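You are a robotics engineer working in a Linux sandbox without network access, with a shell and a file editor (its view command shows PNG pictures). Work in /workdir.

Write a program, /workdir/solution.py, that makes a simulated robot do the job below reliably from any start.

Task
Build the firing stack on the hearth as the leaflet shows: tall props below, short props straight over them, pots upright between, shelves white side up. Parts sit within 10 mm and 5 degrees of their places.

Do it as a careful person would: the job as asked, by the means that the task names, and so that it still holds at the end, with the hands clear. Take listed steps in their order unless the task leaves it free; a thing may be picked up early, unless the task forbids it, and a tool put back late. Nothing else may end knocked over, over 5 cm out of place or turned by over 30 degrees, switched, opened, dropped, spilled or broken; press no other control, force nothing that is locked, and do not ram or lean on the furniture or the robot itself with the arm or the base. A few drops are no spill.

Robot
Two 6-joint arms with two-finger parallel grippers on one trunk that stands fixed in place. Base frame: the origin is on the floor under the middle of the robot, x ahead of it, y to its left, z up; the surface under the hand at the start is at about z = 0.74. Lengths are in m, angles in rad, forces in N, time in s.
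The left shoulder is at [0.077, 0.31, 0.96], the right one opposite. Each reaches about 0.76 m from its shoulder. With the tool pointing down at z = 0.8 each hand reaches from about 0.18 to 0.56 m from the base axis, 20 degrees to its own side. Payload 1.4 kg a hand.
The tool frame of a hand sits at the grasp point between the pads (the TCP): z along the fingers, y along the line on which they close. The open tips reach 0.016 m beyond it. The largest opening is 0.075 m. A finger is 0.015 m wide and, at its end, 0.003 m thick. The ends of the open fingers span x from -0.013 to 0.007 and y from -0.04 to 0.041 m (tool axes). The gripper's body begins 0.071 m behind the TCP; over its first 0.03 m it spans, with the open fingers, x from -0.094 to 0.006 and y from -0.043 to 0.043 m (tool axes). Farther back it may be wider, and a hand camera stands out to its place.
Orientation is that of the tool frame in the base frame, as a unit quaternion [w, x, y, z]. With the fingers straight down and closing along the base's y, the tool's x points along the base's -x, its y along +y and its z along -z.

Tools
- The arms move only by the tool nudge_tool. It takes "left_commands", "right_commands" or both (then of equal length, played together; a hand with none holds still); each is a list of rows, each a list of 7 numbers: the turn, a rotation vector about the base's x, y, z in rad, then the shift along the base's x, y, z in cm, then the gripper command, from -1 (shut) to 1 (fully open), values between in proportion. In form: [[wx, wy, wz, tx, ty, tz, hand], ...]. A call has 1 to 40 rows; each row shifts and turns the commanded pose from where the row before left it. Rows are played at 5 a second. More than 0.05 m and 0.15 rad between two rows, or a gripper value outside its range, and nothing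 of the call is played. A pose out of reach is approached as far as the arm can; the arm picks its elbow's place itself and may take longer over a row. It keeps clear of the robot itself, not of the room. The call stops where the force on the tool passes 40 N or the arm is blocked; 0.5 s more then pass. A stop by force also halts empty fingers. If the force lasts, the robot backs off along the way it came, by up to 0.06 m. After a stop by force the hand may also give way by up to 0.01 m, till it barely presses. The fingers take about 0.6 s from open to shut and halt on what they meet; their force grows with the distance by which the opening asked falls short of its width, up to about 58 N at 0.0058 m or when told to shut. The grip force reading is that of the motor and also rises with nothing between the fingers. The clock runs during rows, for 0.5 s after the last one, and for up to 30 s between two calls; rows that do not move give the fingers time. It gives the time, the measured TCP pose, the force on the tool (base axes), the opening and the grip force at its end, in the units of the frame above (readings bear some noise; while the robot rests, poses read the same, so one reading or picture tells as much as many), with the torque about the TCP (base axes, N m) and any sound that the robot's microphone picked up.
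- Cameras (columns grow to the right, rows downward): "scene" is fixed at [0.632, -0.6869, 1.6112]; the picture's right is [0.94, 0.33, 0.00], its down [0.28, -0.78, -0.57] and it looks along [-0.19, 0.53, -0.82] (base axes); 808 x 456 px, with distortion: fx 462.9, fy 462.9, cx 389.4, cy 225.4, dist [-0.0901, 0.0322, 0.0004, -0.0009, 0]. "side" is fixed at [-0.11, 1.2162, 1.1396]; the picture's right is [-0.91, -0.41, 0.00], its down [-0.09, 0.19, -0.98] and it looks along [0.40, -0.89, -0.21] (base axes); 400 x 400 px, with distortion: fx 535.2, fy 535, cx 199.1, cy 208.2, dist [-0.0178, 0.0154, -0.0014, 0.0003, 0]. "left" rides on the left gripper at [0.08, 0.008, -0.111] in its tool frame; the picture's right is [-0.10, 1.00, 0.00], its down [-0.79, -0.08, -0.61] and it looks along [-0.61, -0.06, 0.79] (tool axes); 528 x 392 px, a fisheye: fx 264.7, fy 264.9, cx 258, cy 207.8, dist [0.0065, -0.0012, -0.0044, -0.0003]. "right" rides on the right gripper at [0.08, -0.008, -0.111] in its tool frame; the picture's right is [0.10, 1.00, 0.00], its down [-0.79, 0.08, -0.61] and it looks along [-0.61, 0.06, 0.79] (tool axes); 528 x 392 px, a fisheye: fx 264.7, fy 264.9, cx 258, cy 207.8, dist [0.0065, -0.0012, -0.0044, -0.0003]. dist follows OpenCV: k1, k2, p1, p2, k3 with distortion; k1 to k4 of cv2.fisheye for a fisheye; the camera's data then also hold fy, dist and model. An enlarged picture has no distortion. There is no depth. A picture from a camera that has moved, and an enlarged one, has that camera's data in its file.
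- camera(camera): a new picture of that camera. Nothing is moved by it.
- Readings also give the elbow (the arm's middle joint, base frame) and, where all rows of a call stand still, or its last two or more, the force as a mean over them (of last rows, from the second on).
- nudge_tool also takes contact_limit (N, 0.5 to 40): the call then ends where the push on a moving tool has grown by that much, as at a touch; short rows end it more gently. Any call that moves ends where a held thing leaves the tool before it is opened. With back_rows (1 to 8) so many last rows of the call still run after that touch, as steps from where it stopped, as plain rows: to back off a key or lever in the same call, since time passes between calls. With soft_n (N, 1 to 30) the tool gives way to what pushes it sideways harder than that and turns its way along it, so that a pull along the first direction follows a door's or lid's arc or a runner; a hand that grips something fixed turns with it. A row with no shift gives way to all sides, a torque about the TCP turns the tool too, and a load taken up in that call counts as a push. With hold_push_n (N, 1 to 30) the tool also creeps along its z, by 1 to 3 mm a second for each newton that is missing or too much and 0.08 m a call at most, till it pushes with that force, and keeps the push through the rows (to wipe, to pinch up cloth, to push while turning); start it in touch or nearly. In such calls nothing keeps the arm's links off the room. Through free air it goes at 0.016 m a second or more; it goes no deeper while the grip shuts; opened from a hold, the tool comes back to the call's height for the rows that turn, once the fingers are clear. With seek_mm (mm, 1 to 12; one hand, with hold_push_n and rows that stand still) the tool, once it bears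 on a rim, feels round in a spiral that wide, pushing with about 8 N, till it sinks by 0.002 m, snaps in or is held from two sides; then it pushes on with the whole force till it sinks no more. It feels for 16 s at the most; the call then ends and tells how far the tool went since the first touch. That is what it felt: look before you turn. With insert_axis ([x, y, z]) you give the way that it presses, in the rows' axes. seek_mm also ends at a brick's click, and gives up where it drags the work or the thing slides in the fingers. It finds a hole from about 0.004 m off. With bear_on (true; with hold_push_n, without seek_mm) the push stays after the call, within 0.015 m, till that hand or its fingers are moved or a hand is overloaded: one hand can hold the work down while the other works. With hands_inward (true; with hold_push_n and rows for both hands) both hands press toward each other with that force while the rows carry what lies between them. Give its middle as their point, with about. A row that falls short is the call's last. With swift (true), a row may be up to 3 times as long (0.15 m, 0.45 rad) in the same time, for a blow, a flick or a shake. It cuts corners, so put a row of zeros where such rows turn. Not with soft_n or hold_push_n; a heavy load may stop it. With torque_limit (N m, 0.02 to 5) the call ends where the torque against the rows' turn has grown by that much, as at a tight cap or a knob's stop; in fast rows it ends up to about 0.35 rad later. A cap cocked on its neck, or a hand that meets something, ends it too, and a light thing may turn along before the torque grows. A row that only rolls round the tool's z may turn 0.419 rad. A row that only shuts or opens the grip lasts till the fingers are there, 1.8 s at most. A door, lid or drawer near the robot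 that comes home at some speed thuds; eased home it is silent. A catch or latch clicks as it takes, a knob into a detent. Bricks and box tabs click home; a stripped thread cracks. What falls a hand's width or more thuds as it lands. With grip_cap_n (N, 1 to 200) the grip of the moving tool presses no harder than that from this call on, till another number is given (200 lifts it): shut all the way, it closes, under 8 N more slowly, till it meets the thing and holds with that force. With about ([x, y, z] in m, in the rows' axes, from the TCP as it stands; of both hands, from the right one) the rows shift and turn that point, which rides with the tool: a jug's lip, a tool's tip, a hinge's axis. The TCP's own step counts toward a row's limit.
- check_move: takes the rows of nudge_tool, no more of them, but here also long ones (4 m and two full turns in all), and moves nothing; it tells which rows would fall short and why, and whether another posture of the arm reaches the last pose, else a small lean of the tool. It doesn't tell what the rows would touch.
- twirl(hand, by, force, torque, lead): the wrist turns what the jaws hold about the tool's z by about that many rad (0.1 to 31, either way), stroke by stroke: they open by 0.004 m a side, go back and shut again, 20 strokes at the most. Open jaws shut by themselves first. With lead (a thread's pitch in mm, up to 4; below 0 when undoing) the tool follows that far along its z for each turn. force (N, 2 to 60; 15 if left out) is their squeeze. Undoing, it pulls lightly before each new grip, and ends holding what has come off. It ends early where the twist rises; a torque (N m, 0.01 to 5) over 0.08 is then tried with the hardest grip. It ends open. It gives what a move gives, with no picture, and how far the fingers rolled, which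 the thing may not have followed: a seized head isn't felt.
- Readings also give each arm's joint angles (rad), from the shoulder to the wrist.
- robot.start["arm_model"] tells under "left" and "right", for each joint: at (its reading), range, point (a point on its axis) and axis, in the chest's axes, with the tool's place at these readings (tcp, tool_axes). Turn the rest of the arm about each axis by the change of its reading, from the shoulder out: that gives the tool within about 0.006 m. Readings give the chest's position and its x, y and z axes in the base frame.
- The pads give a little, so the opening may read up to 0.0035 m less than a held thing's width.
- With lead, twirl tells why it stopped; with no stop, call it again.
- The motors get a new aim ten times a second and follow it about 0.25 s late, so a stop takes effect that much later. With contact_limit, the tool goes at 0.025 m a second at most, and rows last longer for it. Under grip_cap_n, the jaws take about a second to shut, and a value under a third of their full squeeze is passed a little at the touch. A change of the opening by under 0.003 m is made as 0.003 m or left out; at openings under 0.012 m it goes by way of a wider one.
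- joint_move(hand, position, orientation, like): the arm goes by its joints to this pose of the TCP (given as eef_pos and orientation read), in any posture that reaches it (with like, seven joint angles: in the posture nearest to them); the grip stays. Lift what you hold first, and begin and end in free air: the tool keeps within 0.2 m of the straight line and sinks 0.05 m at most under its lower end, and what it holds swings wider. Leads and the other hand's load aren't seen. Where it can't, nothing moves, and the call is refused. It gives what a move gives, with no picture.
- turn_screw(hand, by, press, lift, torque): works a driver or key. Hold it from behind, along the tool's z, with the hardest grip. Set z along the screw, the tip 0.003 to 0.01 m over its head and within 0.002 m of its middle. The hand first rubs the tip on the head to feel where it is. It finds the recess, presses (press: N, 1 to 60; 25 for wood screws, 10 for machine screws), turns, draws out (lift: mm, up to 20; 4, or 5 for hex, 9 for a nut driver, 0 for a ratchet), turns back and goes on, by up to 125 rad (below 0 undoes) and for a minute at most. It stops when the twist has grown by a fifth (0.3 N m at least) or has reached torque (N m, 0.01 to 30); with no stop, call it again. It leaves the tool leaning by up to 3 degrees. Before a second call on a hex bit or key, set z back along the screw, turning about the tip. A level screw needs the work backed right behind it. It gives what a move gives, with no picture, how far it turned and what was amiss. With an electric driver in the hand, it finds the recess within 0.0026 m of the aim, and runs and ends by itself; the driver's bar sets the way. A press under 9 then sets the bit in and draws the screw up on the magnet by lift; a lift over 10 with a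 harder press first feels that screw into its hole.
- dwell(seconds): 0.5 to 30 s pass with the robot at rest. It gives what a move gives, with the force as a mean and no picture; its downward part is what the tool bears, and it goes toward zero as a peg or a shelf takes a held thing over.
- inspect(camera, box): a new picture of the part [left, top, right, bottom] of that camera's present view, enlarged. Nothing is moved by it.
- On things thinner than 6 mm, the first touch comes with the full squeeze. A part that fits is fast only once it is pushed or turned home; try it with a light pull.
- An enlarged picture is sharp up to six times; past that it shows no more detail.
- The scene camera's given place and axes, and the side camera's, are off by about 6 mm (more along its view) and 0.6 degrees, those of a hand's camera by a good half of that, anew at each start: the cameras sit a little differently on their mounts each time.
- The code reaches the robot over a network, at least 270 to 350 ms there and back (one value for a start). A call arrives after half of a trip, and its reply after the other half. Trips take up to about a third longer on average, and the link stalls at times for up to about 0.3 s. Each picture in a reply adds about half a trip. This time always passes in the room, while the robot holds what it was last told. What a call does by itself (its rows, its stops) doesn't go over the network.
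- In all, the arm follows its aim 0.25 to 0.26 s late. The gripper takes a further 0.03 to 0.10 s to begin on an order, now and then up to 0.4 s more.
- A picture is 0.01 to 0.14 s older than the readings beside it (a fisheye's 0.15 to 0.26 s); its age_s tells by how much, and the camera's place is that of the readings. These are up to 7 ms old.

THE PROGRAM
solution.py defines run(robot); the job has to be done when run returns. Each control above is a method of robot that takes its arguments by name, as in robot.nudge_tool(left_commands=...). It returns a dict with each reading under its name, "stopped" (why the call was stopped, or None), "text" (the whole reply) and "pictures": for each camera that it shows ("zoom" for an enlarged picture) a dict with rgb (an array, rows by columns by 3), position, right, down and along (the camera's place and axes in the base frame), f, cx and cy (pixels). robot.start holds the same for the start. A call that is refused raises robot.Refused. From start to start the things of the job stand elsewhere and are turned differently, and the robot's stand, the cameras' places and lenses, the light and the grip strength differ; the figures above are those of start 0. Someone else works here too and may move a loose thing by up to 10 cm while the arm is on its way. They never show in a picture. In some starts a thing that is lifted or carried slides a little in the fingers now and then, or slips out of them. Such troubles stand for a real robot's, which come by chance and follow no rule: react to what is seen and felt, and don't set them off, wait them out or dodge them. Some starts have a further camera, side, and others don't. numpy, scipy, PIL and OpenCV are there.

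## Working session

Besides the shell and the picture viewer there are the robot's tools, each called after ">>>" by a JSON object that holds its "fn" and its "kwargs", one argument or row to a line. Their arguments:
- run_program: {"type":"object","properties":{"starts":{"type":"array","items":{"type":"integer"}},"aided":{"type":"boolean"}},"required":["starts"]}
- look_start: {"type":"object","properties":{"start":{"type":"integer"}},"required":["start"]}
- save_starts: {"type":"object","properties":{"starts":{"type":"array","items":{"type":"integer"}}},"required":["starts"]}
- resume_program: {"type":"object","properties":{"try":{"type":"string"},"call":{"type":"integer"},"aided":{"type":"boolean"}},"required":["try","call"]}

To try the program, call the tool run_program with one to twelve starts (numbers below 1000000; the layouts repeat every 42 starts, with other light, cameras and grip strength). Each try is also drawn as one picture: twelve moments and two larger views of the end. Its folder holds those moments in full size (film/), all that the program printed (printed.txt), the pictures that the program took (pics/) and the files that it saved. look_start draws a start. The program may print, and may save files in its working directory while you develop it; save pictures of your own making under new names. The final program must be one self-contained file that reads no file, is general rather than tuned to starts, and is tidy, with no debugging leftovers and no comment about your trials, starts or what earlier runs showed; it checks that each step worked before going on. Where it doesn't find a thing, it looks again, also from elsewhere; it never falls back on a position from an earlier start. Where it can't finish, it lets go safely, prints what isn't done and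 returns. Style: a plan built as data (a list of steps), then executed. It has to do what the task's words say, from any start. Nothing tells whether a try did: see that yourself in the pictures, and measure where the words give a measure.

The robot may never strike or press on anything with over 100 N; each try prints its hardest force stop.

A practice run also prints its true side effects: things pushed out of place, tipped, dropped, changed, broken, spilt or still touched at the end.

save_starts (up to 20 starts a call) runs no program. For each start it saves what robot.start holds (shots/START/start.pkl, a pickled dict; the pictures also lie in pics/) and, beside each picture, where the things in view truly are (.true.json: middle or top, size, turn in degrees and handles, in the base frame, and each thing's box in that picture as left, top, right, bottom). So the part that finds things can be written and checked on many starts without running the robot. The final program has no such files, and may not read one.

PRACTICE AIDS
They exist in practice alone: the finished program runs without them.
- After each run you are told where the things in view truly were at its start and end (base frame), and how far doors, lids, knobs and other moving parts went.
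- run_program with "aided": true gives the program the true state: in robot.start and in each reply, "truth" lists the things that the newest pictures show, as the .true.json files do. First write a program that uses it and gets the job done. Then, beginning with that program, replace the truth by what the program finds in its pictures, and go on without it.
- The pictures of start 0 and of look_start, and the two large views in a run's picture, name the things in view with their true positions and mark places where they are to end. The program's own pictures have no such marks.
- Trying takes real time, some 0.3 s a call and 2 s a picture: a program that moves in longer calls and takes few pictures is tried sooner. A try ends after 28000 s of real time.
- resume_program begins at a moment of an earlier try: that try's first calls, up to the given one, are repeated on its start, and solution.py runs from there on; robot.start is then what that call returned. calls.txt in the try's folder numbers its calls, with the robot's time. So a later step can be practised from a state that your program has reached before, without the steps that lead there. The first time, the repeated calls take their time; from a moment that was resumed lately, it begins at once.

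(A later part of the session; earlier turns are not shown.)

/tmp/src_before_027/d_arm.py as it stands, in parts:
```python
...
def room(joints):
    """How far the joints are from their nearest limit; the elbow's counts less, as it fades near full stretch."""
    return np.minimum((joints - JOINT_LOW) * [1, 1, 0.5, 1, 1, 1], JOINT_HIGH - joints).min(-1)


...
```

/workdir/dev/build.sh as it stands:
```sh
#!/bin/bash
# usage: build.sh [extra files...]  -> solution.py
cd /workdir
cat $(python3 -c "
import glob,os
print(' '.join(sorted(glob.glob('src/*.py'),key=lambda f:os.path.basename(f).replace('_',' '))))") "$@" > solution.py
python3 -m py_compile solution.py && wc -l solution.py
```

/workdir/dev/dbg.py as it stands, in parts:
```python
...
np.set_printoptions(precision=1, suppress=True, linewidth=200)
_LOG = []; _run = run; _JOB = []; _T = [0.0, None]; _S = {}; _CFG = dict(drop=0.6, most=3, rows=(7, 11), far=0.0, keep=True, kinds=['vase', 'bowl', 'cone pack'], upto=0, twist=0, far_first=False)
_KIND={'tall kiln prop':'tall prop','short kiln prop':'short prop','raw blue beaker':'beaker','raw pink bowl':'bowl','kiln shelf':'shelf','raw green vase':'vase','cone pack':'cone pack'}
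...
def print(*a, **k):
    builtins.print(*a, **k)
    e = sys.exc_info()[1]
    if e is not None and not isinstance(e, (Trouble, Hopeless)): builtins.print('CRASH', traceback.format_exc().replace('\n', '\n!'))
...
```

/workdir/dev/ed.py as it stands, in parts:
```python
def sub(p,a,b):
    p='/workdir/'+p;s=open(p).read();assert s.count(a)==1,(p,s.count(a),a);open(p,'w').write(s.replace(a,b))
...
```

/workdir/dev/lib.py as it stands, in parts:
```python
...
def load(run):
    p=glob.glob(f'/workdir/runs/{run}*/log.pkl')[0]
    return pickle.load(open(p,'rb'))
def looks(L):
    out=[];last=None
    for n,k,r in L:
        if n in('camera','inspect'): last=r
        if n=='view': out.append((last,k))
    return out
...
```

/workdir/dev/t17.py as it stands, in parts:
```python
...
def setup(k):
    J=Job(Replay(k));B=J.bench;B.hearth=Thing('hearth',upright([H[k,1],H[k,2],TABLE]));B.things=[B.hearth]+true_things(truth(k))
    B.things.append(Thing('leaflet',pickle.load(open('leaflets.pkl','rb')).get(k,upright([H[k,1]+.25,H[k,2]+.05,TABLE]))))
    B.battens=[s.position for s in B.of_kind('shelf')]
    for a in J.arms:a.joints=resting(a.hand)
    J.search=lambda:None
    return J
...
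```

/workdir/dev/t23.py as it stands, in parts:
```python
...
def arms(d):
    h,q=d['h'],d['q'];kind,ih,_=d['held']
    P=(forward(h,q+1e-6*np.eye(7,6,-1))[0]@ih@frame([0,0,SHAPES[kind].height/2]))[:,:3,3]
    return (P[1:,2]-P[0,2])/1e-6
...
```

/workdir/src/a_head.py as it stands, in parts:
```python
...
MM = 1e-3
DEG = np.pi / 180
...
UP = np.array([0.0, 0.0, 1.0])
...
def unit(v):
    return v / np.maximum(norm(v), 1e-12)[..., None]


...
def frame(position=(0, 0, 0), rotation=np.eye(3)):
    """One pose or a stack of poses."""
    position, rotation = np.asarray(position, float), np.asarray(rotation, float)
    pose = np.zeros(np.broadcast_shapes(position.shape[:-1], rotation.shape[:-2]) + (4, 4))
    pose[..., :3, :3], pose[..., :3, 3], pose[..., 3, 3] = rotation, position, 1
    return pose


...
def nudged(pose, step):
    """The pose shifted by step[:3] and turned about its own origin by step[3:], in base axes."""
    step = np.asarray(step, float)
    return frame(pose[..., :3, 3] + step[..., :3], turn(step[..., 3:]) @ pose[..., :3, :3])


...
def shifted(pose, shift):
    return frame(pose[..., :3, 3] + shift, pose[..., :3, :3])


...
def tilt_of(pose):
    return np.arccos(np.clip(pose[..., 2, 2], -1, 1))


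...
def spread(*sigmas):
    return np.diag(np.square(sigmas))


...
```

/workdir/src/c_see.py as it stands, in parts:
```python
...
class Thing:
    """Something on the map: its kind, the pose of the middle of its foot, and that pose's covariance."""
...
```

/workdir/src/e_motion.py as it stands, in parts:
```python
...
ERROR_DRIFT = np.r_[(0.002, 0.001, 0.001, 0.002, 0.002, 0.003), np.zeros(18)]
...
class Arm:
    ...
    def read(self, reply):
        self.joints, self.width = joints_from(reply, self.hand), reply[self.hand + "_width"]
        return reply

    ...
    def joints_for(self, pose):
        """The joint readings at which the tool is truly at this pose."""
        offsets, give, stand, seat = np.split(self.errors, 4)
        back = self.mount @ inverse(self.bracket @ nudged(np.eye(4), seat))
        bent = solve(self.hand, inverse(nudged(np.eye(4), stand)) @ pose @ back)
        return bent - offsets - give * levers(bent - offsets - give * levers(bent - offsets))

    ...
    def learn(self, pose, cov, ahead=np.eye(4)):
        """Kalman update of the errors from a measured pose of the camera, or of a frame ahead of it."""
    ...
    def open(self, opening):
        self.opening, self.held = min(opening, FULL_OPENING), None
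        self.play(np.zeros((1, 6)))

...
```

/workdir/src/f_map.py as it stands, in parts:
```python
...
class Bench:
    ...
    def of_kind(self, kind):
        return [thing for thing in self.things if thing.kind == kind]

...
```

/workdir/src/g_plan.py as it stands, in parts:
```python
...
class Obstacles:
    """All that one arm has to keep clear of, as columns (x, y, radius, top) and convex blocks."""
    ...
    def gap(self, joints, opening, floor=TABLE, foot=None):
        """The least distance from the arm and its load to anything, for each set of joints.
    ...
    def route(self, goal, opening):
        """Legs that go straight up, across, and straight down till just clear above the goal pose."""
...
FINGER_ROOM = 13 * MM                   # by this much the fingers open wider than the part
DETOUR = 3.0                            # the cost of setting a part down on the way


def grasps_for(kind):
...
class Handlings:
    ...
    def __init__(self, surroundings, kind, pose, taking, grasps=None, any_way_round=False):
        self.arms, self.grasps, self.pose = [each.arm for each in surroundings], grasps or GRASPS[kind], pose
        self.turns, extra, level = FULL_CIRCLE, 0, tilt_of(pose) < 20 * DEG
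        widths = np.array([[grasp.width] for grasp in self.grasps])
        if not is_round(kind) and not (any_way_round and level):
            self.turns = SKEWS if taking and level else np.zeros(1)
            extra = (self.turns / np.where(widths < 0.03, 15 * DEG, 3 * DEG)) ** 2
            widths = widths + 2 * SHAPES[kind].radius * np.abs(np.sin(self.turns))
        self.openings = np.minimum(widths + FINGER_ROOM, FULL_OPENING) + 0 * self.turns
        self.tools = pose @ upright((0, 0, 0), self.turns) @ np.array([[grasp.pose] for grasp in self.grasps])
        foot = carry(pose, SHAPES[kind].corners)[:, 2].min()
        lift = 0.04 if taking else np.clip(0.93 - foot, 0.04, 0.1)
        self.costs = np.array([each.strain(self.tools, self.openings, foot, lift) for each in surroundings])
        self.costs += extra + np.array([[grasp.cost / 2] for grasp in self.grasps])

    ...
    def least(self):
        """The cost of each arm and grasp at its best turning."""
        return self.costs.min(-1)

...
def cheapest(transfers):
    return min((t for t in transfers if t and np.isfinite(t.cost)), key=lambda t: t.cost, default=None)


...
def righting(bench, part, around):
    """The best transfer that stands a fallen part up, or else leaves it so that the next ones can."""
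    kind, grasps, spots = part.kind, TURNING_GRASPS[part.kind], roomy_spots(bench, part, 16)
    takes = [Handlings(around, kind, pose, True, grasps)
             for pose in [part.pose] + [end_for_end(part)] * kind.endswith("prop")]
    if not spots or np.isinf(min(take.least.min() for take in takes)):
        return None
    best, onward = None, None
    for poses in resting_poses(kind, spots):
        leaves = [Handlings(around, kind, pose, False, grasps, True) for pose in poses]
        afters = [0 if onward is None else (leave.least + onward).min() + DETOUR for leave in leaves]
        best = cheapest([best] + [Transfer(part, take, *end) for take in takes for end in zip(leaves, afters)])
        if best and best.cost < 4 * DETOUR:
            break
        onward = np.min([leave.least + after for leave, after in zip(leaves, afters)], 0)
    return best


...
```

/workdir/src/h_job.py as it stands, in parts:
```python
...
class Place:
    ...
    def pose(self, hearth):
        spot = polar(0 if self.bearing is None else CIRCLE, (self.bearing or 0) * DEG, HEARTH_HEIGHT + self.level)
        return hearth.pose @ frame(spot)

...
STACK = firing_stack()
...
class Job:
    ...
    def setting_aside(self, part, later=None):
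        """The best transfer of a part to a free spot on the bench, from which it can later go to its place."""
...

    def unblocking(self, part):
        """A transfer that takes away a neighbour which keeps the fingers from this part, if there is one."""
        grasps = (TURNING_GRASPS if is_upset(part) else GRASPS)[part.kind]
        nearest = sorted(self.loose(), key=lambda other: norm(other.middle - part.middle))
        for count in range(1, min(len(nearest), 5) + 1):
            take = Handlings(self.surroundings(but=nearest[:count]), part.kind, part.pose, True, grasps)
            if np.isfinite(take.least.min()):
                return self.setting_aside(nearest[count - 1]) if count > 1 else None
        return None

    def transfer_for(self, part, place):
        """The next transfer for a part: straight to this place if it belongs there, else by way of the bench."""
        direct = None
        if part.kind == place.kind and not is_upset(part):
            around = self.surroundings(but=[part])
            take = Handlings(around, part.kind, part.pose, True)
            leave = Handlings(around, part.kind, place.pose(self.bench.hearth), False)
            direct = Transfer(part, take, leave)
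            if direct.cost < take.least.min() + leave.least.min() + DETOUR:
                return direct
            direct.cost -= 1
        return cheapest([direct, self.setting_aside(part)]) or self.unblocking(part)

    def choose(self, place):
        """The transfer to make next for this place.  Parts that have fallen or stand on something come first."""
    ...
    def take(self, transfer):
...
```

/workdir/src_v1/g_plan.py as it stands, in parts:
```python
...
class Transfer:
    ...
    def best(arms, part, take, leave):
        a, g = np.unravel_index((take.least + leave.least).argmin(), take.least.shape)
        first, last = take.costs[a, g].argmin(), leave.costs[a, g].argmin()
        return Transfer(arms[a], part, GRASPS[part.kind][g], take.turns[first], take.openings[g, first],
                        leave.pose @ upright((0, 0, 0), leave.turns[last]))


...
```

```bash
cd /workdir; cat src/f_map.py
```

```text
# ----------------------------------------------------------------------------------------- the map

BENCH_FRONT, BENCH_BACK, BENCH_SIDE = -0.20, 0.32, 0.68     # where parts may be, from the hearth's middle
BATTEN = 14 * MM                                            # a loose shelf lies on a batten this high
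STOCK = {"shelf": 2, "tall prop": 3, "short prop": 3, "beaker": 3, "bowl": 3, "vase": 1, "cone pack": 1}
POTS = {"beaker": 87.4, "bowl": 86, "vase": 96}             # and the tilt (degrees) at which each lies on its side
STANDING, FALLEN, LEANING = 1, 2, 3                         # how many kinds of stance a search takes in
# The shares of edges and of colour that a fallen part has to show; a batten looks much like a lying prop.
PROOF_OF_FALL = {"tall prop": (0.67, 0.75), "short prop": (0.67, 0.75), "shelf": (0.55, 0)}


def lattice(xs, ys, step):
    x, y = np.meshgrid(np.arange(xs[0], xs[1] + 1e-9, step), np.arange(ys[0], ys[1] + 1e-9, step))
    return np.c_[x.ravel(), y.ravel(), 0 * x.ravel()]


def laid(kind, tilts, yaw_step):
    """Poses of a part that touches the bench at these tilts (degrees), with its middle over the origin."""
    rolls = [0] if is_round(kind) else [0, 90, 180, 270]
    angles = [(yaw, tilt, roll) for tilt in tilts for roll in rolls
              for yaw in range(0, 360, yaw_step if tilt % 180 else 360)]
    rotations = Rotation.from_euler("ZYZ", angles, degrees=True).as_matrix()
    feet = -rotations[:, :, 2] * SHAPES[kind].height / 2
    feet[:, 2] = TABLE - (rotations[:, 2] @ SHAPES[kind].corners.T).min(1)
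    return frame(feet, rotations)


def stances(kind, manner=STANDING):
    """The poses, over the origin, in which a kind may stand on the bench, lie on it, or lean on something."""
    if manner == STANDING:
        yaws = {"cone pack": range(0, 360, 15), "hearth": range(-60, 60, 10), "leaflet": range(-21, 22, 3)}
        return upright([0, 0, TABLE + BATTEN * (kind == "shelf")], np.array(yaws.get(kind, [0])) * DEG)
    if kind in POTS:
        return laid(kind, (POTS[kind], 180) if manner == FALLEN else (20, 45, 68, 115, 150), 20)
    tilts = {"shelf": ([0], [7, 15, 25, 40]), "cone pack": ([90], [35])}.get(kind, ([90], [15, 35, 55, 73]))
    return laid(kind, tilts[manner == LEANING], 20)


def end_for_end(part):
    return part.pose @ frame(part.shape.height * UP, TOOL_DOWN)


def scan(view, kind, stance, spots, step):
    """How well the picture shows that kind, in that stance, at each of the spots."""
    scores = np.zeros(len(spots))
    tiles = np.unique(np.floor(spots[:, :2] / 0.1), axis=0, return_inverse=True)[1].ravel()
    for tile in range(tiles.max(initial=-1) + 1):
        inside = np.flatnonzero(tiles == tile)
        middle = spots[inside].mean(0)
        probe = Thing(kind, shifted(stance, middle))
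        outline = Outline(view, [probe], [probe], spacing=np.clip(250 * probe.shape.bound, 7, 14))
        if len(outline.points) >= 10:
            pixels = view.project(outline.points + (spots[inside] - middle)[:, None])
            width = 0.55 * step * view.focal[0] / norm(probe.middle - view.pose[:3, 3])
            scores[inside] = outline.match(view, pixels, width)
    return scores


def sightings(view, kind, poses, spots, step, count):
    """The best few separate guesses at where a thing of that kind is, over the given poses and spots."""
    scores = np.array([scan(view, kind, pose, spots, step) for pose in poses])
    guesses = []
    while len(guesses) < count and scores.max(initial=0) > 0.2:
        stance, spot = np.unravel_index(scores.argmax(), scores.shape)
        guesses.append(Thing(kind, shifted(poses[stance], spots[spot])))
        guesses[-1].cov = guesses[-1].leeway(1.5 * step, 0.15)
        alike = poses[:, :3, 2] @ poses[stance, :3, 2] > 0.85
        scores[np.ix_(alike, norm(spots - spots[spot]) < SHAPES[kind].radius)] = 0
    return guesses


class Bench:
    """The map of the hearth, the leaflet and the parts, kept up to date from pictures."""

    def __init__(self):
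        self.things, self.hearth = [], None
        self.missed = []                # parts that are no longer where they were last known
        self.battens = []               # where the loose shelves lay

    @property
    def parts(self):
        return [thing for thing in self.things if thing.kind in STOCK]

    def of_kind(self, kind):
        return [thing for thing in self.things if thing.kind == kind]

    def lacking(self):
        return [kind for kind, count in STOCK.items() if len(self.of_kind(kind)) < count]

    def forget(self, part):
        if part in self.things:
            self.things.remove(part)
            self.missed.append(part)

    def covered(self, thing):
        return any(shelf.kind == "shelf" and shelf.stands and shelf.position[2] > thing.middle[2]
                   and norm(shelf.position[:2] - thing.middle[:2]) < shelf.shape.radius
                   for shelf in self.things + self.missed)

    def floor_at(self, spots):
        """The height of the topmost level surface at each spot."""
        floor = np.full(len(spots), TABLE)
        for slab, height in [(self.hearth, HEARTH_HEIGHT)] + [(s, s.shape.height) for s in self.of_kind("shelf")]:
            over = slab.stands & (norm(spots[:, :2] - slab.position[:2]) < slab.shape.radius)
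            floor[over] = np.maximum(floor[over], slab.position[2] + height)
        return floor

    def in_sight(self, view):
        return [thing for thing in self.things if thing.kind != "leaflet"
                and norm(thing.middle - view.pose[:3, 3]) < 0.55 and view.shows(view.project([thing.middle]), -60)[0]]

    def register(self, view, arm):
        """Fit the view and the things that it shows to each other, and let the arm learn from it.

        Parts that are plainly not there are forgotten.  Returns the fit's support, which is empty if it failed.
        """
        wanted, prior = self.in_sight(view), view.pose
        before = {thing: thing.pose for thing in wanted + view.riders}
        doubt = np.sqrt(np.diag(view.cov)[3:].max())
        for span in (0, 3 * DEG) if doubt < 1.5 * DEG else (min(2 * doubt, 10 * DEG),):
            if span:
                align(view, self.things, wanted, arm.tool[:3, 3], span, span / 8)
            support, covs = fit([view], self.things, wanted, [9, 6, 3, 2, 2] if span else [6, 3, 2])
            if borne_out(support, wanted, 0.4, 30):
                arm.learn(view.pose, covs[view])
                break
            view.pose, support = prior, {}
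            for thing, pose in before.items():
                thing.pose = pose
        for thing in wanted:
            expected, found = tally(support, [thing])
            if borne_out(support, [thing]) and thing is not self.hearth:
                thing.cov = covs[thing] + thing.leeway(0.3 * MM, 0.3 * DEG)
            else:
                thing.pose = before[thing]
            if found < 0.25 * expected - 7 and thing is not self.hearth and not self.covered(thing):
                self.forget(thing)
        view.cov = FIXED
        return support

    def find_hearth(self, view, arm):
        """Search a view of a still uncorrected camera for the hearth, trying it at several tilts."""
        prior, pivot, tries = view.pose, arm.tool[:3, 3], []
        spots = lattice((0.3, 0.7), (-0.22, 0.22), 0.01)
        for spin in itertools.product((0, -4 * DEG, 4 * DEG), (0, -4 * DEG, 4 * DEG), [0]):
            view.pose = frame(pivot, turn(spin)) @ frame(-pivot) @ prior
            for guess in sightings(view, "hearth", upright([[0, 0, TABLE]]), spots, 0.01, 1):
                guess.cov = guess.leeway(0.015, 0.15)
                fit([view], [guess], [guess], [10, 7, 4])
                near = guess.position * [1, 1, 0] + lattice((-0.002, 0.002), (-0.002, 0.002), 0.002)
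                for hearth in sightings(view, "hearth", stances("hearth"), near, 0.004, 1):
                    hearth.cov = hearth.leeway(0.02, 1 * DEG)
                    support, _ = fit([view], [hearth], [hearth], [6, 4, 2, 2])
                    if borne_out(support, [hearth], 0.6, 120):
                        tries.append((tally(support, [hearth])[1], hearth, view.pose))
        if tries:
            _, self.hearth, view.pose = max(tries, key=lambda entry: entry[0])
            self.hearth.cov = FIXED
            self.things.append(self.hearth)
        return self.hearth

    def find_leaflet(self, view):
        spots = lattice((0.14, 0.32), (-0.2, 0.2), 0.012) + self.hearth.position * [1, 1, 0]
        for guess in sightings(view, "leaflet", stances("leaflet"), spots, 0.012, 1):
            if borne_out(fit([view], self.things + [guess], [guess], [9, 5, 3])[0], [guess], 0.4, 30):
                guess.cov = FIXED
                self.things.append(guess)

    def free_spots(self, view, kind, step, manners, near):
        """Shifts from the origin on the bench to spots that the view shows and that no known thing takes up."""
        spots = lattice((BENCH_FRONT, BENCH_BACK), (-BENCH_SIDE, BENCH_SIDE), step) + self.hearth.position * [1, 1, 0]
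        if near is not None:
            spots = spots[norm(spots[:, :2] - near[:2]) < 0.2]
        if manners > STANDING:
            spots[:, 2] = self.floor_at(spots) - TABLE
        eye, middles = view.pose[:3, 3], spots + (TABLE + SHAPES[kind].height / 2) * UP
        keep = view.shows(view.project(middles), 12) & (norm(middles - eye) < 0.5)
        radius = min(SHAPES[kind].radius, 0.025) if manners > STANDING else SHAPES[kind].radius
        for thing in self.parts + [self.hearth]:
            keep &= ((norm(middles[:, :2] - thing.middle[:2]) > 0.8 * (thing.shape.radius + radius))
                     | (spots[:, 2] + TABLE > thing.middle[2]))
        spots, middles = spots[keep], middles[keep]
        return spots[cast(self.things + view.riders, eye, unit(middles - eye))[0] > norm(middles - eye)]

    def colour_share(self, views, part):
        """The share of the part's coloured faces that have their colour in the views."""
        shown, matching = np.sum([true_colour(view, self.things, part) for view in views], 0)
        return matching / max(shown, 1)

    def try_out(self, views, guess):
        """Fit a guess to the views.  Returns its merit, or None if they do not bear it out."""
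        scene = self.things + [guess]
        fit(views[:1], scene, [guess], [4, 2])
        if not guess.stands:
            guess.cov = guess.leeway(8 * MM, 0.15)
            fit(loosened(views), scene, [guess], [7, 5, 3, 2])
            if guess.kind.endswith("prop") and tilt_of(guess.pose) > np.pi / 2:
                guess.pose = end_for_end(guess)
            if tilt_of(guess.pose) < 4 * DEG:
                (x, y, z), floor = guess.position, self.floor_at(guess.position[None])[0]
                guess.pose = upright((x, y, floor if abs(z - floor) < 4 * MM else z), yaw_of(guess.pose))
        guess.cov = guess.leeway(3 * MM, 0.1)
        support, covs = fit(loosened(views), scene, [guess], [4, 3, 2])
        guess.cov = covs[guess] + guess.leeway(1 * MM, 1 * DEG)
        edge_share, colour_share = (0.55, 0) if guess.stands else PROOF_OF_FALL.get(guess.kind, (0.55, 0.6))
        if not borne_out(support, [guess], edge_share, 25) or guess.corners[:, 2].min() < TABLE - 5 * MM:
            return None
        if colour_share and self.colour_share(views, guess) < colour_share:
            return None
        if guess.kind == "shelf" and self.colour_share(views, Thing("shelf", end_for_end(guess))) > 0.8:
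            guess.pose = end_for_end(guess)
        return tally(support, [guess]) @ (-1.2, 3.15 if guess.stands else 3)

    def guesses(self, view, manners, near):
        """Where the lacking parts may be, by this view: as they were last known, shifted, or on any free spot."""
        for part in self.missed:
            yield Thing(part.kind, part.pose, part.leeway(4 * MM, 0.1))
            yield from sightings(view, part.kind, part.pose[None], lattice((-0.1, 0.1), (-0.1, 0.1), 5 * MM), 5 * MM, 2)
        for kind in self.lacking():
            step = {"shelf": 8 * MM, "cone pack": 5 * MM}.get(kind, 4 * MM)
            spots = self.free_spots(view, kind, step, manners, near)
            for manner in range(STANDING, manners + 1):
                count = STOCK[kind] + 2 if manner == STANDING else 10
                yield from sightings(view, kind, stances(kind, manner), spots, step, count)

    def discover(self, views, manners=STANDING, near=None):
        """Add to the map the lacking parts that the first view shows and that all the views bear out."""
        merits = {guess: self.try_out(views, guess) for guess in self.guesses(views[0], manners, near)}
        added = []
        for guess in sorted((guess for guess in merits if merits[guess] is not None), key=merits.get, reverse=True):
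            apart = not any(guess.pierces(part) or part.pierces(guess) for part in self.parts)
            if apart and (manners == STANDING or guess.kind in self.lacking()):
                if borne_out(fit(loosened(views), self.things + [guess], [guess], [3, 2])[0], [guess], 0.55, 25):
                    added.append(guess)
                    self.things.append(guess)
        return added

    def adjust(self, views):
        """Fit all the views and parts together, and drop the parts that they do not bear out."""
        parts = self.parts
        for part in parts:
            part.cov = part.leeway(3 * MM, 0.15)
        for view in views:
            view.cov = spread(*[3 * MM] * 3, *[0.5 * DEG] * 3)
        support, covs = fit(views, self.things, parts + [self.hearth], [3, 2, 2])
        for view in views:
            view.cov = FIXED
        for part in parts:
            part.cov = covs[part] + part.leeway(0.7 * MM, 1 * DEG)
        parts.sort(key=lambda part: -tally(support, [part]) @ (-2, 3))
        for i, part in enumerate(parts):
            surplus = sum(better.kind == part.kind for better in parts[:i]) >= STOCK[part.kind]
            if surplus or not borne_out(support, [part], 0.5, 25):
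                self.things.remove(part)
```

```bash
cd /workdir; cat dev/t17.py; cat > dev/t80.py <<'E'
from t17 import *
st,L=load('029_start56')
ls=looks(L);last,k=ls[-1]
J=setup(14);B=J.bench
B.things=[Thing(a,b) for a,b in k['things']];B.hearth=B.of_kind('hearth')[0];B.missed=[]
for t in B.things: print(t.kind,t.position)
tr=[o for o in last['truth'] if 'bowl' in o['name']];print(tr)
E
cd dev; python3 t80.py 2>&1 | tail -22
```

```text
from lib import *
H=np.load('hearths.npy')
def setup(k):
    J=Job(Replay(k));B=J.bench;B.hearth=Thing('hearth',upright([H[k,1],H[k,2],TABLE]));B.things=[B.hearth]+true_things(truth(k))
    B.things.append(Thing('leaflet',pickle.load(open('leaflets.pkl','rb')).get(k,upright([H[k,1]+.25,H[k,2]+.05,TABLE]))))
    B.battens=[s.position for s in B.of_kind('shelf')]
    for a in J.arms:a.joints=resting(a.hand)
    J.search=lambda:None
    return J
def do(J,m,out,tag):
    a=m.arm;goal=m.part.pose@m.hold;B=J.bench
    for o in J.arms:
        if o is not a:o.joints=resting(o.hand)
    O=Obstacles(B,a,but=[m.part]);g=[O.gap(a.joints_for(p)[None],m.opening,foot=carry(z,m.part.shape.corners)[:,2].min())[0]*1e3 for p,z in ((goal,m.part.pose),(m.end@m.grasp.pose,m.end))]
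    rr=''
    try:
        L=Obstacles(B,a).route(goal,m.opening);a.joints=a.joints_for(goal);a.held=m.part;a.in_hand=inverse(m.grasp.pose);B.things.remove(m.part)
        L=Obstacles(B,a).route(m.end@m.grasp.pose,m.grasp.width)
    except Trouble as e: rr=' NOROUTE%d'%bool(a.held)
    if a.held: B.things.append(m.part)
    a.held=None;a.joints=a.joints_for(m.end@m.grasp.pose);m.part.pose=m.end
    if not tag and m.end[2,3]<0.77: tag='RELAY '
    pit=lambda T:(180-tilt_of(T)/DEG)*np.sign(1e-9-T[2,0])
    if tag or rr or min(g)<5: out.append(f"{tag}{m.part.kind}{a.hand[0].upper()} p{pit(goal):.0f}/{pit(m.end@m.grasp.pose):.0f} g{g[0]:.0f}/{g[1]:.0f} c{m.cost:.0f}{rr}")
if __name__=='__main__':
  for k in map(int,sys.argv[1:]):
    J=setup(k);out=[];t0=time.time();last=None
    for pl in STACK:
        if not J.loose(pl.kind): out.append('none '+pl.kind);continue
        try:
            if pl.kind!=last:
                for _ in range(3):
                    m=J.hemmed_in()
                    if not m:break
                    do(J,m,out,'EARLY ')
            last=pl.kind
            for _ in range(4):
                do(J,J.choose(pl),out,'')
                if J.is_filled(pl):break
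            else: out.append('FAIL loop')
        except Trouble as e: out.append('FAIL '+str(e))
    print(k,'%.0fs'%(time.time()-t0),' | '.join(out),flush=True)
hearth [ 0.5432 -0.0034  0.74  ]
leaflet [ 0.7904 -0.0085  0.74  ]
shelf [0.6064 0.1758 0.754 ]
bowl [0.6653 0.3745 0.74  ]
cone pack [0.499  0.4188 0.74  ]
vase [ 0.5196 -0.4055  0.74  ]
tall prop [ 0.5963 -0.005   0.78  ]
tall prop [0.5159 0.044  0.78  ]
tall prop [ 0.5159 -0.0506  0.78  ]
beaker [0.5712 0.0439 0.78  ]
beaker [ 0.5691 -0.0492  0.78  ]
beaker [ 0.4885 -0.0028  0.78  ]
shelf [ 0.5428 -0.0013  0.855 ]
short prop [ 0.5972 -0.0027  0.865 ]
short prop [0.5149 0.0435 0.865 ]
short prop [ 0.5158 -0.0494  0.865 ]
bowl [0.5732 0.0405 0.865 ]
[{'name': 'raw pink bowl', 'centre': [0.569, 0.045, 0.881], 'size': [0.048, 0.046, 0.032], 'yaw': 130.0, 'tilt': 0, 'foot_top_z': [0.865, 0.897]}, {'name': 'raw pink bowl', 'centre': [0.657, 0.38, 0.756], 'size': [0.048, 0.046, 0.032], 'yaw': 27.0, 'tilt': 0, 'foot_top_z': [0.74, 0.772]}, {'name': 'raw pink bowl', 'centre': [0.653, -0.447, 0.76], 'size': [0.048, 0.046, 0.032], 'yaw': -103.0, 'tilt': 62, 'foot_top_z': [0.733, 0.788]}]
```

```bash
cd /workdir; cat > dev/t80.py <<'E'
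from t17 import *
st,L=load('029_start56')
ls=looks(L);last,k=ls[-1]
J=setup(14);B=J.bench
B.things=[Thing(a,b) for a,b in k['things']];B.hearth=B.of_kind('hearth')[0];B.missed=[]
ax=unit(np.array([-13.8,3.4,8.7]));R=Rotation.from_euler('ZY',[np.arctan2(ax[1],ax[0]),np.arccos(ax[2])]).as_matrix()
part=Thing('bowl',frame([.6638,-.4544,.7503],R));B.things.append(part)
arm=J.arms[1]
# learn the arm errors from the logged views
for last,kk in ls:
    if kk['hand']=='right':
        arm.mount=kk['mount']
for n,kk,r in L:
    if n=='nudge_tool' and 'right_commands' in kk: arm.read(r)
    if n=='view' and kk['hand']=='right':
        arm.doubt=arm.doubt+spread(*ERROR_DRIFT);arm.learn(kk['pose'],spread(*[1*MM]*3,*[.2*DEG]*3))
pl=[p for p in STACK if p.kind=='bowl'][1]
for rep in range(3):
    t=J.choose(pl);goal=t.part.pose@t.hold
    print(t.part.kind,t.arm.hand,t.cost,goal[:3,3],tilt_of(goal)/DEG,tilt_of(t.end)/DEG,arm.joints_for(goal))
    O=Obstacles(B,arm);h=np.outer(np.arange(0,.3,.01),UP);d=arm.joints_for(shifted(goal,h))
    print('room',room(d).round(2));print('gap',(O.gap(d,t.opening)*1e3).round())
    u=arm.joints_for(shifted(arm.tool,h));print('ups',room(u).round(2),(O.gap(u,t.opening)*1e3).round())
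    try: O.route(goal,max(t.opening,.0604));print('route ok')
    except Trouble as e: print(e)
    arm.bumps.append(goal)
E
cd dev; python3 t80.py 2>&1 | tail -32
```

```text
vase right 0.9709820281887598 [ 0.5155 -0.4048  0.764 ] 159.99999999899504 8.537736462515939e-07 [-0.2371  0.8153  1.5693  0.39    0.0349  0.0527]
room [ 0.53  0.53  0.53  0.52  0.51  0.51  0.5   0.49  0.48  0.47  0.46  0.45  0.43  0.42  0.4   0.39  0.37  0.35  0.33  0.31  0.29  0.26  0.23  0.2   0.17  0.13  0.08  0.01
 -0.14 -0.14]
gap [  6.   7.   7.   7.   7.   7.   8.  16.  25.  35.  45.  54.  64.  74.  84.  94. 104. 114. 124. 134. 144. 154. 164. 174. 184. 194. 204. 214. 224. 230.]
ups [ 0.34  0.3   0.26  0.22  0.18  0.14  0.1   0.06  0.01 -0.04 -0.08 -0.13 -0.19 -0.25 -0.31 -0.39 -0.51 -0.63 -0.64 -0.65 -0.66 -0.67 -0.67 -0.68 -0.69 -0.7  -0.7  -0.71
 -0.72 -0.72] [130. 139. 146. 153. 161. 169. 177. 185. 193. 202. 210. 219. 228. 237. 246. 255. 264. 267. 267. 265. 263. 261. 259. 257. 256. 254. 253. 251. 250. 249.]
route ok
vase right 0.981080307660604 [ 0.516  -0.4034  0.764 ] 159.99999999983646 8.537736462515939e-07 [-0.2229  0.8204  1.5584  0.4096 -0.0869 -0.2907]
room [ 0.53  0.53  0.52  0.51  0.51  0.5   0.49  0.48  0.48  0.46  0.45  0.44  0.43  0.41  0.4   0.38  0.36  0.35  0.32  0.3   0.28  0.25  0.22  0.19  0.16  0.11  0.06 -0.01
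 -0.14 -0.14]
gap [  6.   7.   7.   7.   7.   7.   8.  16.  25.  35.  45.  54.  64.  74.  84.  94. 104. 114. 124. 134. 144. 154. 164. 174. 184. 194. 204. 214. 223. 229.]
ups [ 0.34  0.3   0.26  0.22  0.18  0.14  0.1   0.06  0.01 -0.04 -0.08 -0.13 -0.19 -0.25 -0.31 -0.39 -0.51 -0.63 -0.64 -0.65 -0.66 -0.67 -0.67 -0.68 -0.69 -0.7  -0.7  -0.71
 -0.72 -0.72] [130. 139. 146. 153. 161. 169. 177. 185. 193. 202. 210. 219. 228. 237. 246. 255. 264. 267. 267. 265. 263. 261. 259. 257. 256. 254. 253. 251. 250. 249.]
route ok
vase right 0.9942955988681911 [ 0.5155 -0.4063  0.764 ] 159.9999999982748 8.537736462515939e-07 [-0.251   0.8252  1.5472  0.4304  0.154   0.3971]
room [ 0.52  0.52  0.51  0.51  0.5   0.5   0.49  0.48  0.47  0.46  0.45  0.43  0.42  0.41  0.39  0.38  0.36  0.34  0.32  0.3   0.27  0.24  0.22  0.18  0.15  0.1   0.05 -0.03
 -0.14 -0.15]
gap [  6.   7.   7.   7.   7.   7.   8.  16.  25.  35.  45.  54.  64.  74.  84.  94. 104. 114. 124. 134. 144. 154. 164. 174. 184. 194. 204. 214. 222. 228.]
ups [ 0.34  0.3   0.26  0.22  0.18  0.14  0.1   0.06  0.01 -0.04 -0.08 -0.13 -0.19 -0.25 -0.31 -0.39 -0.51 -0.63 -0.64 -0.65 -0.66 -0.67 -0.67 -0.68 -0.69 -0.7  -0.7  -0.71
 -0.72 -0.72] [130. 139. 146. 153. 161. 169. 177. 185. 193. 202. 210. 219. 228. 237. 246. 255. 264. 267. 267. 265. 263. 261. 259. 257. 256. 254. 253. 251. 250. 249.]
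route ok
```

```bash
cd /workdir; python3 - <<'E'
s=open('dev/t80.py').read()
s=s[:s.index('for rep in range(3)')]+'''
rng=np.random.default_rng(0);P=part.pose
for rep in range(14):
    part.pose=nudged(P,np.r_[rng.normal(0,.001,3),rng.normal(0,.04,3)]*[1,1,.5,1,1,1])
    t=J.choose(pl);goal=t.part.pose@t.hold
    print(t.part.kind,t.arm.hand,round(t.cost,1),goal[:3,3],round(180-tilt_of(goal)/DEG),round(tilt_of(t.end)/DEG),arm.joints_for(goal))
    O=Obstacles(B,arm);h=np.outer(np.arange(0,.3,.01),UP);d=arm.joints_for(shifted(goal,h))
    try: O.route(goal,max(t.opening,.0604))
    except Trouble as e:
        print(e);print('room',room(d).round(2));print('gap',(O.gap(d,t.opening)*1e3).round())
'''
open('dev/t80.py','w').write(s)
E
cd dev; python3 t80.py 2>&1 | tail -42
```

```text
bowl right 1.5 [ 0.6415 -0.4484  0.7719] 28 0 [-0.2232  1.2692  0.677   0.6817 -0.0731  0.135 ]
bowl right 1.1 [ 0.6417 -0.4491  0.7706] 31 0 [-0.3233  1.2431  0.7512  0.6122  0.2014 -0.2074]
bowl right 1.0 [ 0.6386 -0.4494  0.7707] 29 0 [-0.2921  1.2424  0.7349  0.6457  0.1044 -0.1082]
bowl right 1.0 [ 0.6418 -0.4471  0.7715] 29 0 [-0.1979  1.2573  0.7141  0.6497 -0.1319  0.2383]
bowl right 1.2 [ 0.6414 -0.4504  0.7708] 31 0 [-0.3293  1.2647  0.7052  0.6487  0.2171 -0.201 ]
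vase right 1.0 [ 0.5155 -0.4048  0.764 ] 20 0 [-0.2371  0.8153  1.5693  0.39    0.0349  0.0527]
bowl right 0.8 [ 0.6399 -0.4494  0.7714] 31 0 [-0.2089  1.2002  0.8356  0.5558 -0.0957  0.2841]
vase right 1.0 [ 0.5155 -0.4048  0.764 ] 20 0 [-0.2371  0.8153  1.5693  0.39    0.0349  0.0527]
bowl right 4.9 [ 0.6435 -0.446   0.7718] 29 0 [-0.2028  1.299   0.6206  0.7154 -0.1272  0.1526]
no free way for the arm
room [ 0.06  0.05  0.04  0.02  0.   -0.02 -0.06 -0.14 -0.14 -0.14 -0.14 -0.14 -0.14 -0.14 -0.14 -0.14 -0.14 -0.14 -0.14 -0.14 -0.14 -0.14 -0.14 -0.14 -0.14 -0.14 -0.14 -0.14
 -0.14 -0.14]
gap [  2.   3.   4.   4.   4.  12.  21.  31.  40.  50.  59.  68.  75.  78.  81.  84.  87.  91.  94.  98. 101. 105. 109. 112. 116. 120. 124. 128. 132. 135.]
bowl right 0.9 [ 0.6399 -0.4463  0.7711] 31 0 [-0.1879  1.2209  0.7984  0.583  -0.1758  0.2031]
vase right 1.0 [ 0.5155 -0.4048  0.764 ] 20 0 [-0.2371  0.8153  1.5693  0.39    0.0349  0.0527]
bowl right 1.7 [ 0.6424 -0.4485  0.7718] 29 0 [-0.3107  1.2774  0.6667  0.6822  0.1676 -0.1757]
bowl right 1.0 [ 0.6421 -0.4481  0.772 ] 30 0 [-0.2082  1.2394  0.7478  0.6193 -0.1178  0.1676]
bowl right 1.3 [ 0.6413 -0.4465  0.7716] 28 0 [-0.2843  1.2615  0.6915  0.6741  0.0884 -0.1439]
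```

```bash
cd /workdir; cp -r src /tmp/src_before_030; python3 - <<'E'
import sys; sys.path.insert(0,'dev')
from ed import sub
sub('src/h_job.py','''    def unblocking(self, part):
        """A transfer that takes away a neighbour which keeps the fingers from this part, if there is one."""''','''    def unblocking(self, part, limit):
        """A transfer that takes away a neighbour for whose sake this part costs over the limit, if there is one."""''')
sub('src/h_job.py','''            if np.isfinite(take.least.min()):
                return self.setting_aside(nearest[count - 1])''','''            if take.least.min() < limit:
                return self.setting_aside(nearest[count - 1])''')
sub('src/h_job.py','''        return cheapest([direct, self.setting_aside(part)]) or self.unblocking(part)
''','''        best = cheapest([direct, self.setting_aside(part)])
        if best and best.cost < AWKWARD:
            return best
        return self.unblocking(part, AWKWARD / 2 if best else np.inf) or best
''')
sub('src/g_plan.py','''DETOUR = 3.0                            # the cost of setting a part down on the way
''','''DETOUR = 3.0                            # the cost of setting a part down on the way
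AWKWARD = 12.0                          # a cost at which it pays to seek some roundabout way
''')
sub('src/g_plan.py','if best and best.cost < 4 * DETOUR:','if best and best.cost < AWKWARD:')
sub('src/g_plan.py','lift = 0.04 if taking else np.clip(0.93 - foot, 0.04, 0.1)','lift = (0.04 if level else 0.05) if taking else np.clip(0.93 - foot, 0.04, 0.1)')
E
cd dev; python3 t80.py 2>&1 | tail -42; cat t39.py | head -40
```

```text
bowl right 2.5 [ 0.6415 -0.4484  0.7719] 28 0 [-0.2232  1.2692  0.677   0.6817 -0.0731  0.135 ]
bowl right 1.2 [ 0.6417 -0.4491  0.7706] 31 0 [-0.3233  1.2431  0.7512  0.6122  0.2014 -0.2074]
bowl right 1.2 [ 0.6392 -0.4471  0.7707] 29 0 [-0.2106  1.2449  0.7359  0.6417 -0.1205  0.1145]
bowl right 1.3 [ 0.6418 -0.4471  0.7715] 29 0 [-0.1979  1.2573  0.7141  0.6497 -0.1319  0.2383]
bowl right 1.5 [ 0.6414 -0.4504  0.7708] 31 0 [-0.3293  1.2647  0.7052  0.6487  0.2171 -0.201 ]
vase right 1.0 [ 0.5155 -0.4048  0.764 ] 20 0 [-0.2371  0.8153  1.5693  0.39    0.0349  0.0527]
bowl right 0.9 [ 0.6399 -0.4494  0.7714] 31 0 [-0.2089  1.2002  0.8356  0.5558 -0.0957  0.2841]
vase right 1.0 [ 0.5155 -0.4048  0.764 ] 20 0 [-0.2371  0.8153  1.5693  0.39    0.0349  0.0527]
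vase right 1.0 [ 0.5155 -0.4048  0.764 ] 20 0 [-0.2371  0.8153  1.5693  0.39    0.0349  0.0527]
bowl right 1.0 [ 0.6399 -0.4463  0.7711] 31 0 [-0.1879  1.2209  0.7984  0.583  -0.1758  0.2031]
vase right 1.0 [ 0.5155 -0.4048  0.764 ] 20 0 [-0.2371  0.8153  1.5693  0.39    0.0349  0.0527]
bowl right 3.0 [ 0.6424 -0.4485  0.7718] 29 0 [-0.3107  1.2774  0.6667  0.6822  0.1676 -0.1757]
bowl right 1.1 [ 0.6421 -0.4481  0.772 ] 30 0 [-0.2082  1.2394  0.7478  0.6193 -0.1178  0.1676]
bowl right 1.9 [ 0.6413 -0.4465  0.7716] 28 0 [-0.2843  1.2615  0.6915  0.6741  0.0884 -0.1439]
# parts that tip over near where they stood, at the moment of their turn
from t17 import *
def case(k,i,rng):
    J=setup(k);B=J.bench
    for pl in STACK[:i]:
        p=min(J.loose(pl.kind),key=lambda p:rng.random());p.pose=pl.pose(B.hearth)
    pl=STACK[i];part=min(J.loose(pl.kind),key=lambda p:rng.random());o=part.position*[1,1,0]
    for _ in range(200):
        P=laid(part.kind,[POTS.get(part.kind,90)],10);P=P[rng.integers(len(P))]
        part.pose=shifted(P,o+P[:3,2]*[1,1,0]*(part.shape.height/2+.01)*rng.random()+np.r_[rng.normal(0,.015,2),0])
        c=part.corners
        if all(np.min(norm(c[:,:2]-t.position[:2]))>t.shape.radius for t in B.parts+[B.hearth] if t is not part) and (carry(inverse(B.of_kind('leaflet')[0].pose),c)[:,0].max()<0): break
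    return J,part,pl
if __name__=='__main__':
  for n in range(int(sys.argv[1]),int(sys.argv[2])):
    rng=np.random.default_rng(n);k=n%40;i=rng.choice([i for i,p in enumerate(STACK) if p.kind!='shelf'])
    J,part,pl=case(k,i,rng);out=[];t0=time.time();m0=part.middle;ax=part.pose[:3,2]
    sh=shoulder_of(HANDS[int(m0[1]<0)]);d=m0-sh;rel=wrap(np.arctan2(ax[1],ax[0])-np.arctan2(d[1],d[0]))/DEG
    ok=False;steps=0
    try:
        for steps in range(1,7):
            do(J,J.choose(pl),out,'')
            if part.stands: ok=True;break
    except (Trouble,Hopeless) as e: out.append(str(e))
    print('OK ' if ok else 'BAD',n,part.kind,steps,'rel hearth',((m0-J.bench.hearth.position)[:2]*1e3).round(),'dist %.2f axis %.0f'%(norm(d[:2]),rel),'NOROUTE'*('NOROUTE' in ''.join(out)),flush=True)
```

```bash
cd /workdir/dev; (python3 t39.py 0 50 > /tmp/a.txt &  python3 t39.py 50 100 > /tmp/b.txt; wait); cat /tmp/a.txt /tmp/b.txt | grep -c OK; cat /tmp/a.txt /tmp/b.txt | grep "BAD\|NOROUTE"
```

```text
97
BAD 20 cone pack 1 rel hearth [ 83. 345.] dist 0.52 axis 30 
BAD 30 tall prop 2 rel hearth [-114.   51.] dist 0.37 axis 134 
BAD 80 cone pack 1 rel hearth [156. 370.] dist 0.54 axis -27 
```

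```bash
cd /workdir; sed -i 's/drop=0.6/drop=0.0/' dev/dbg.py; dev/build.sh dev/dbg.py; du -sh runs; df -h /workdir | tail -1
```

```text
2067 solution.py
11G	runs
/dev/vda        252G   13G   70G  15% /
```

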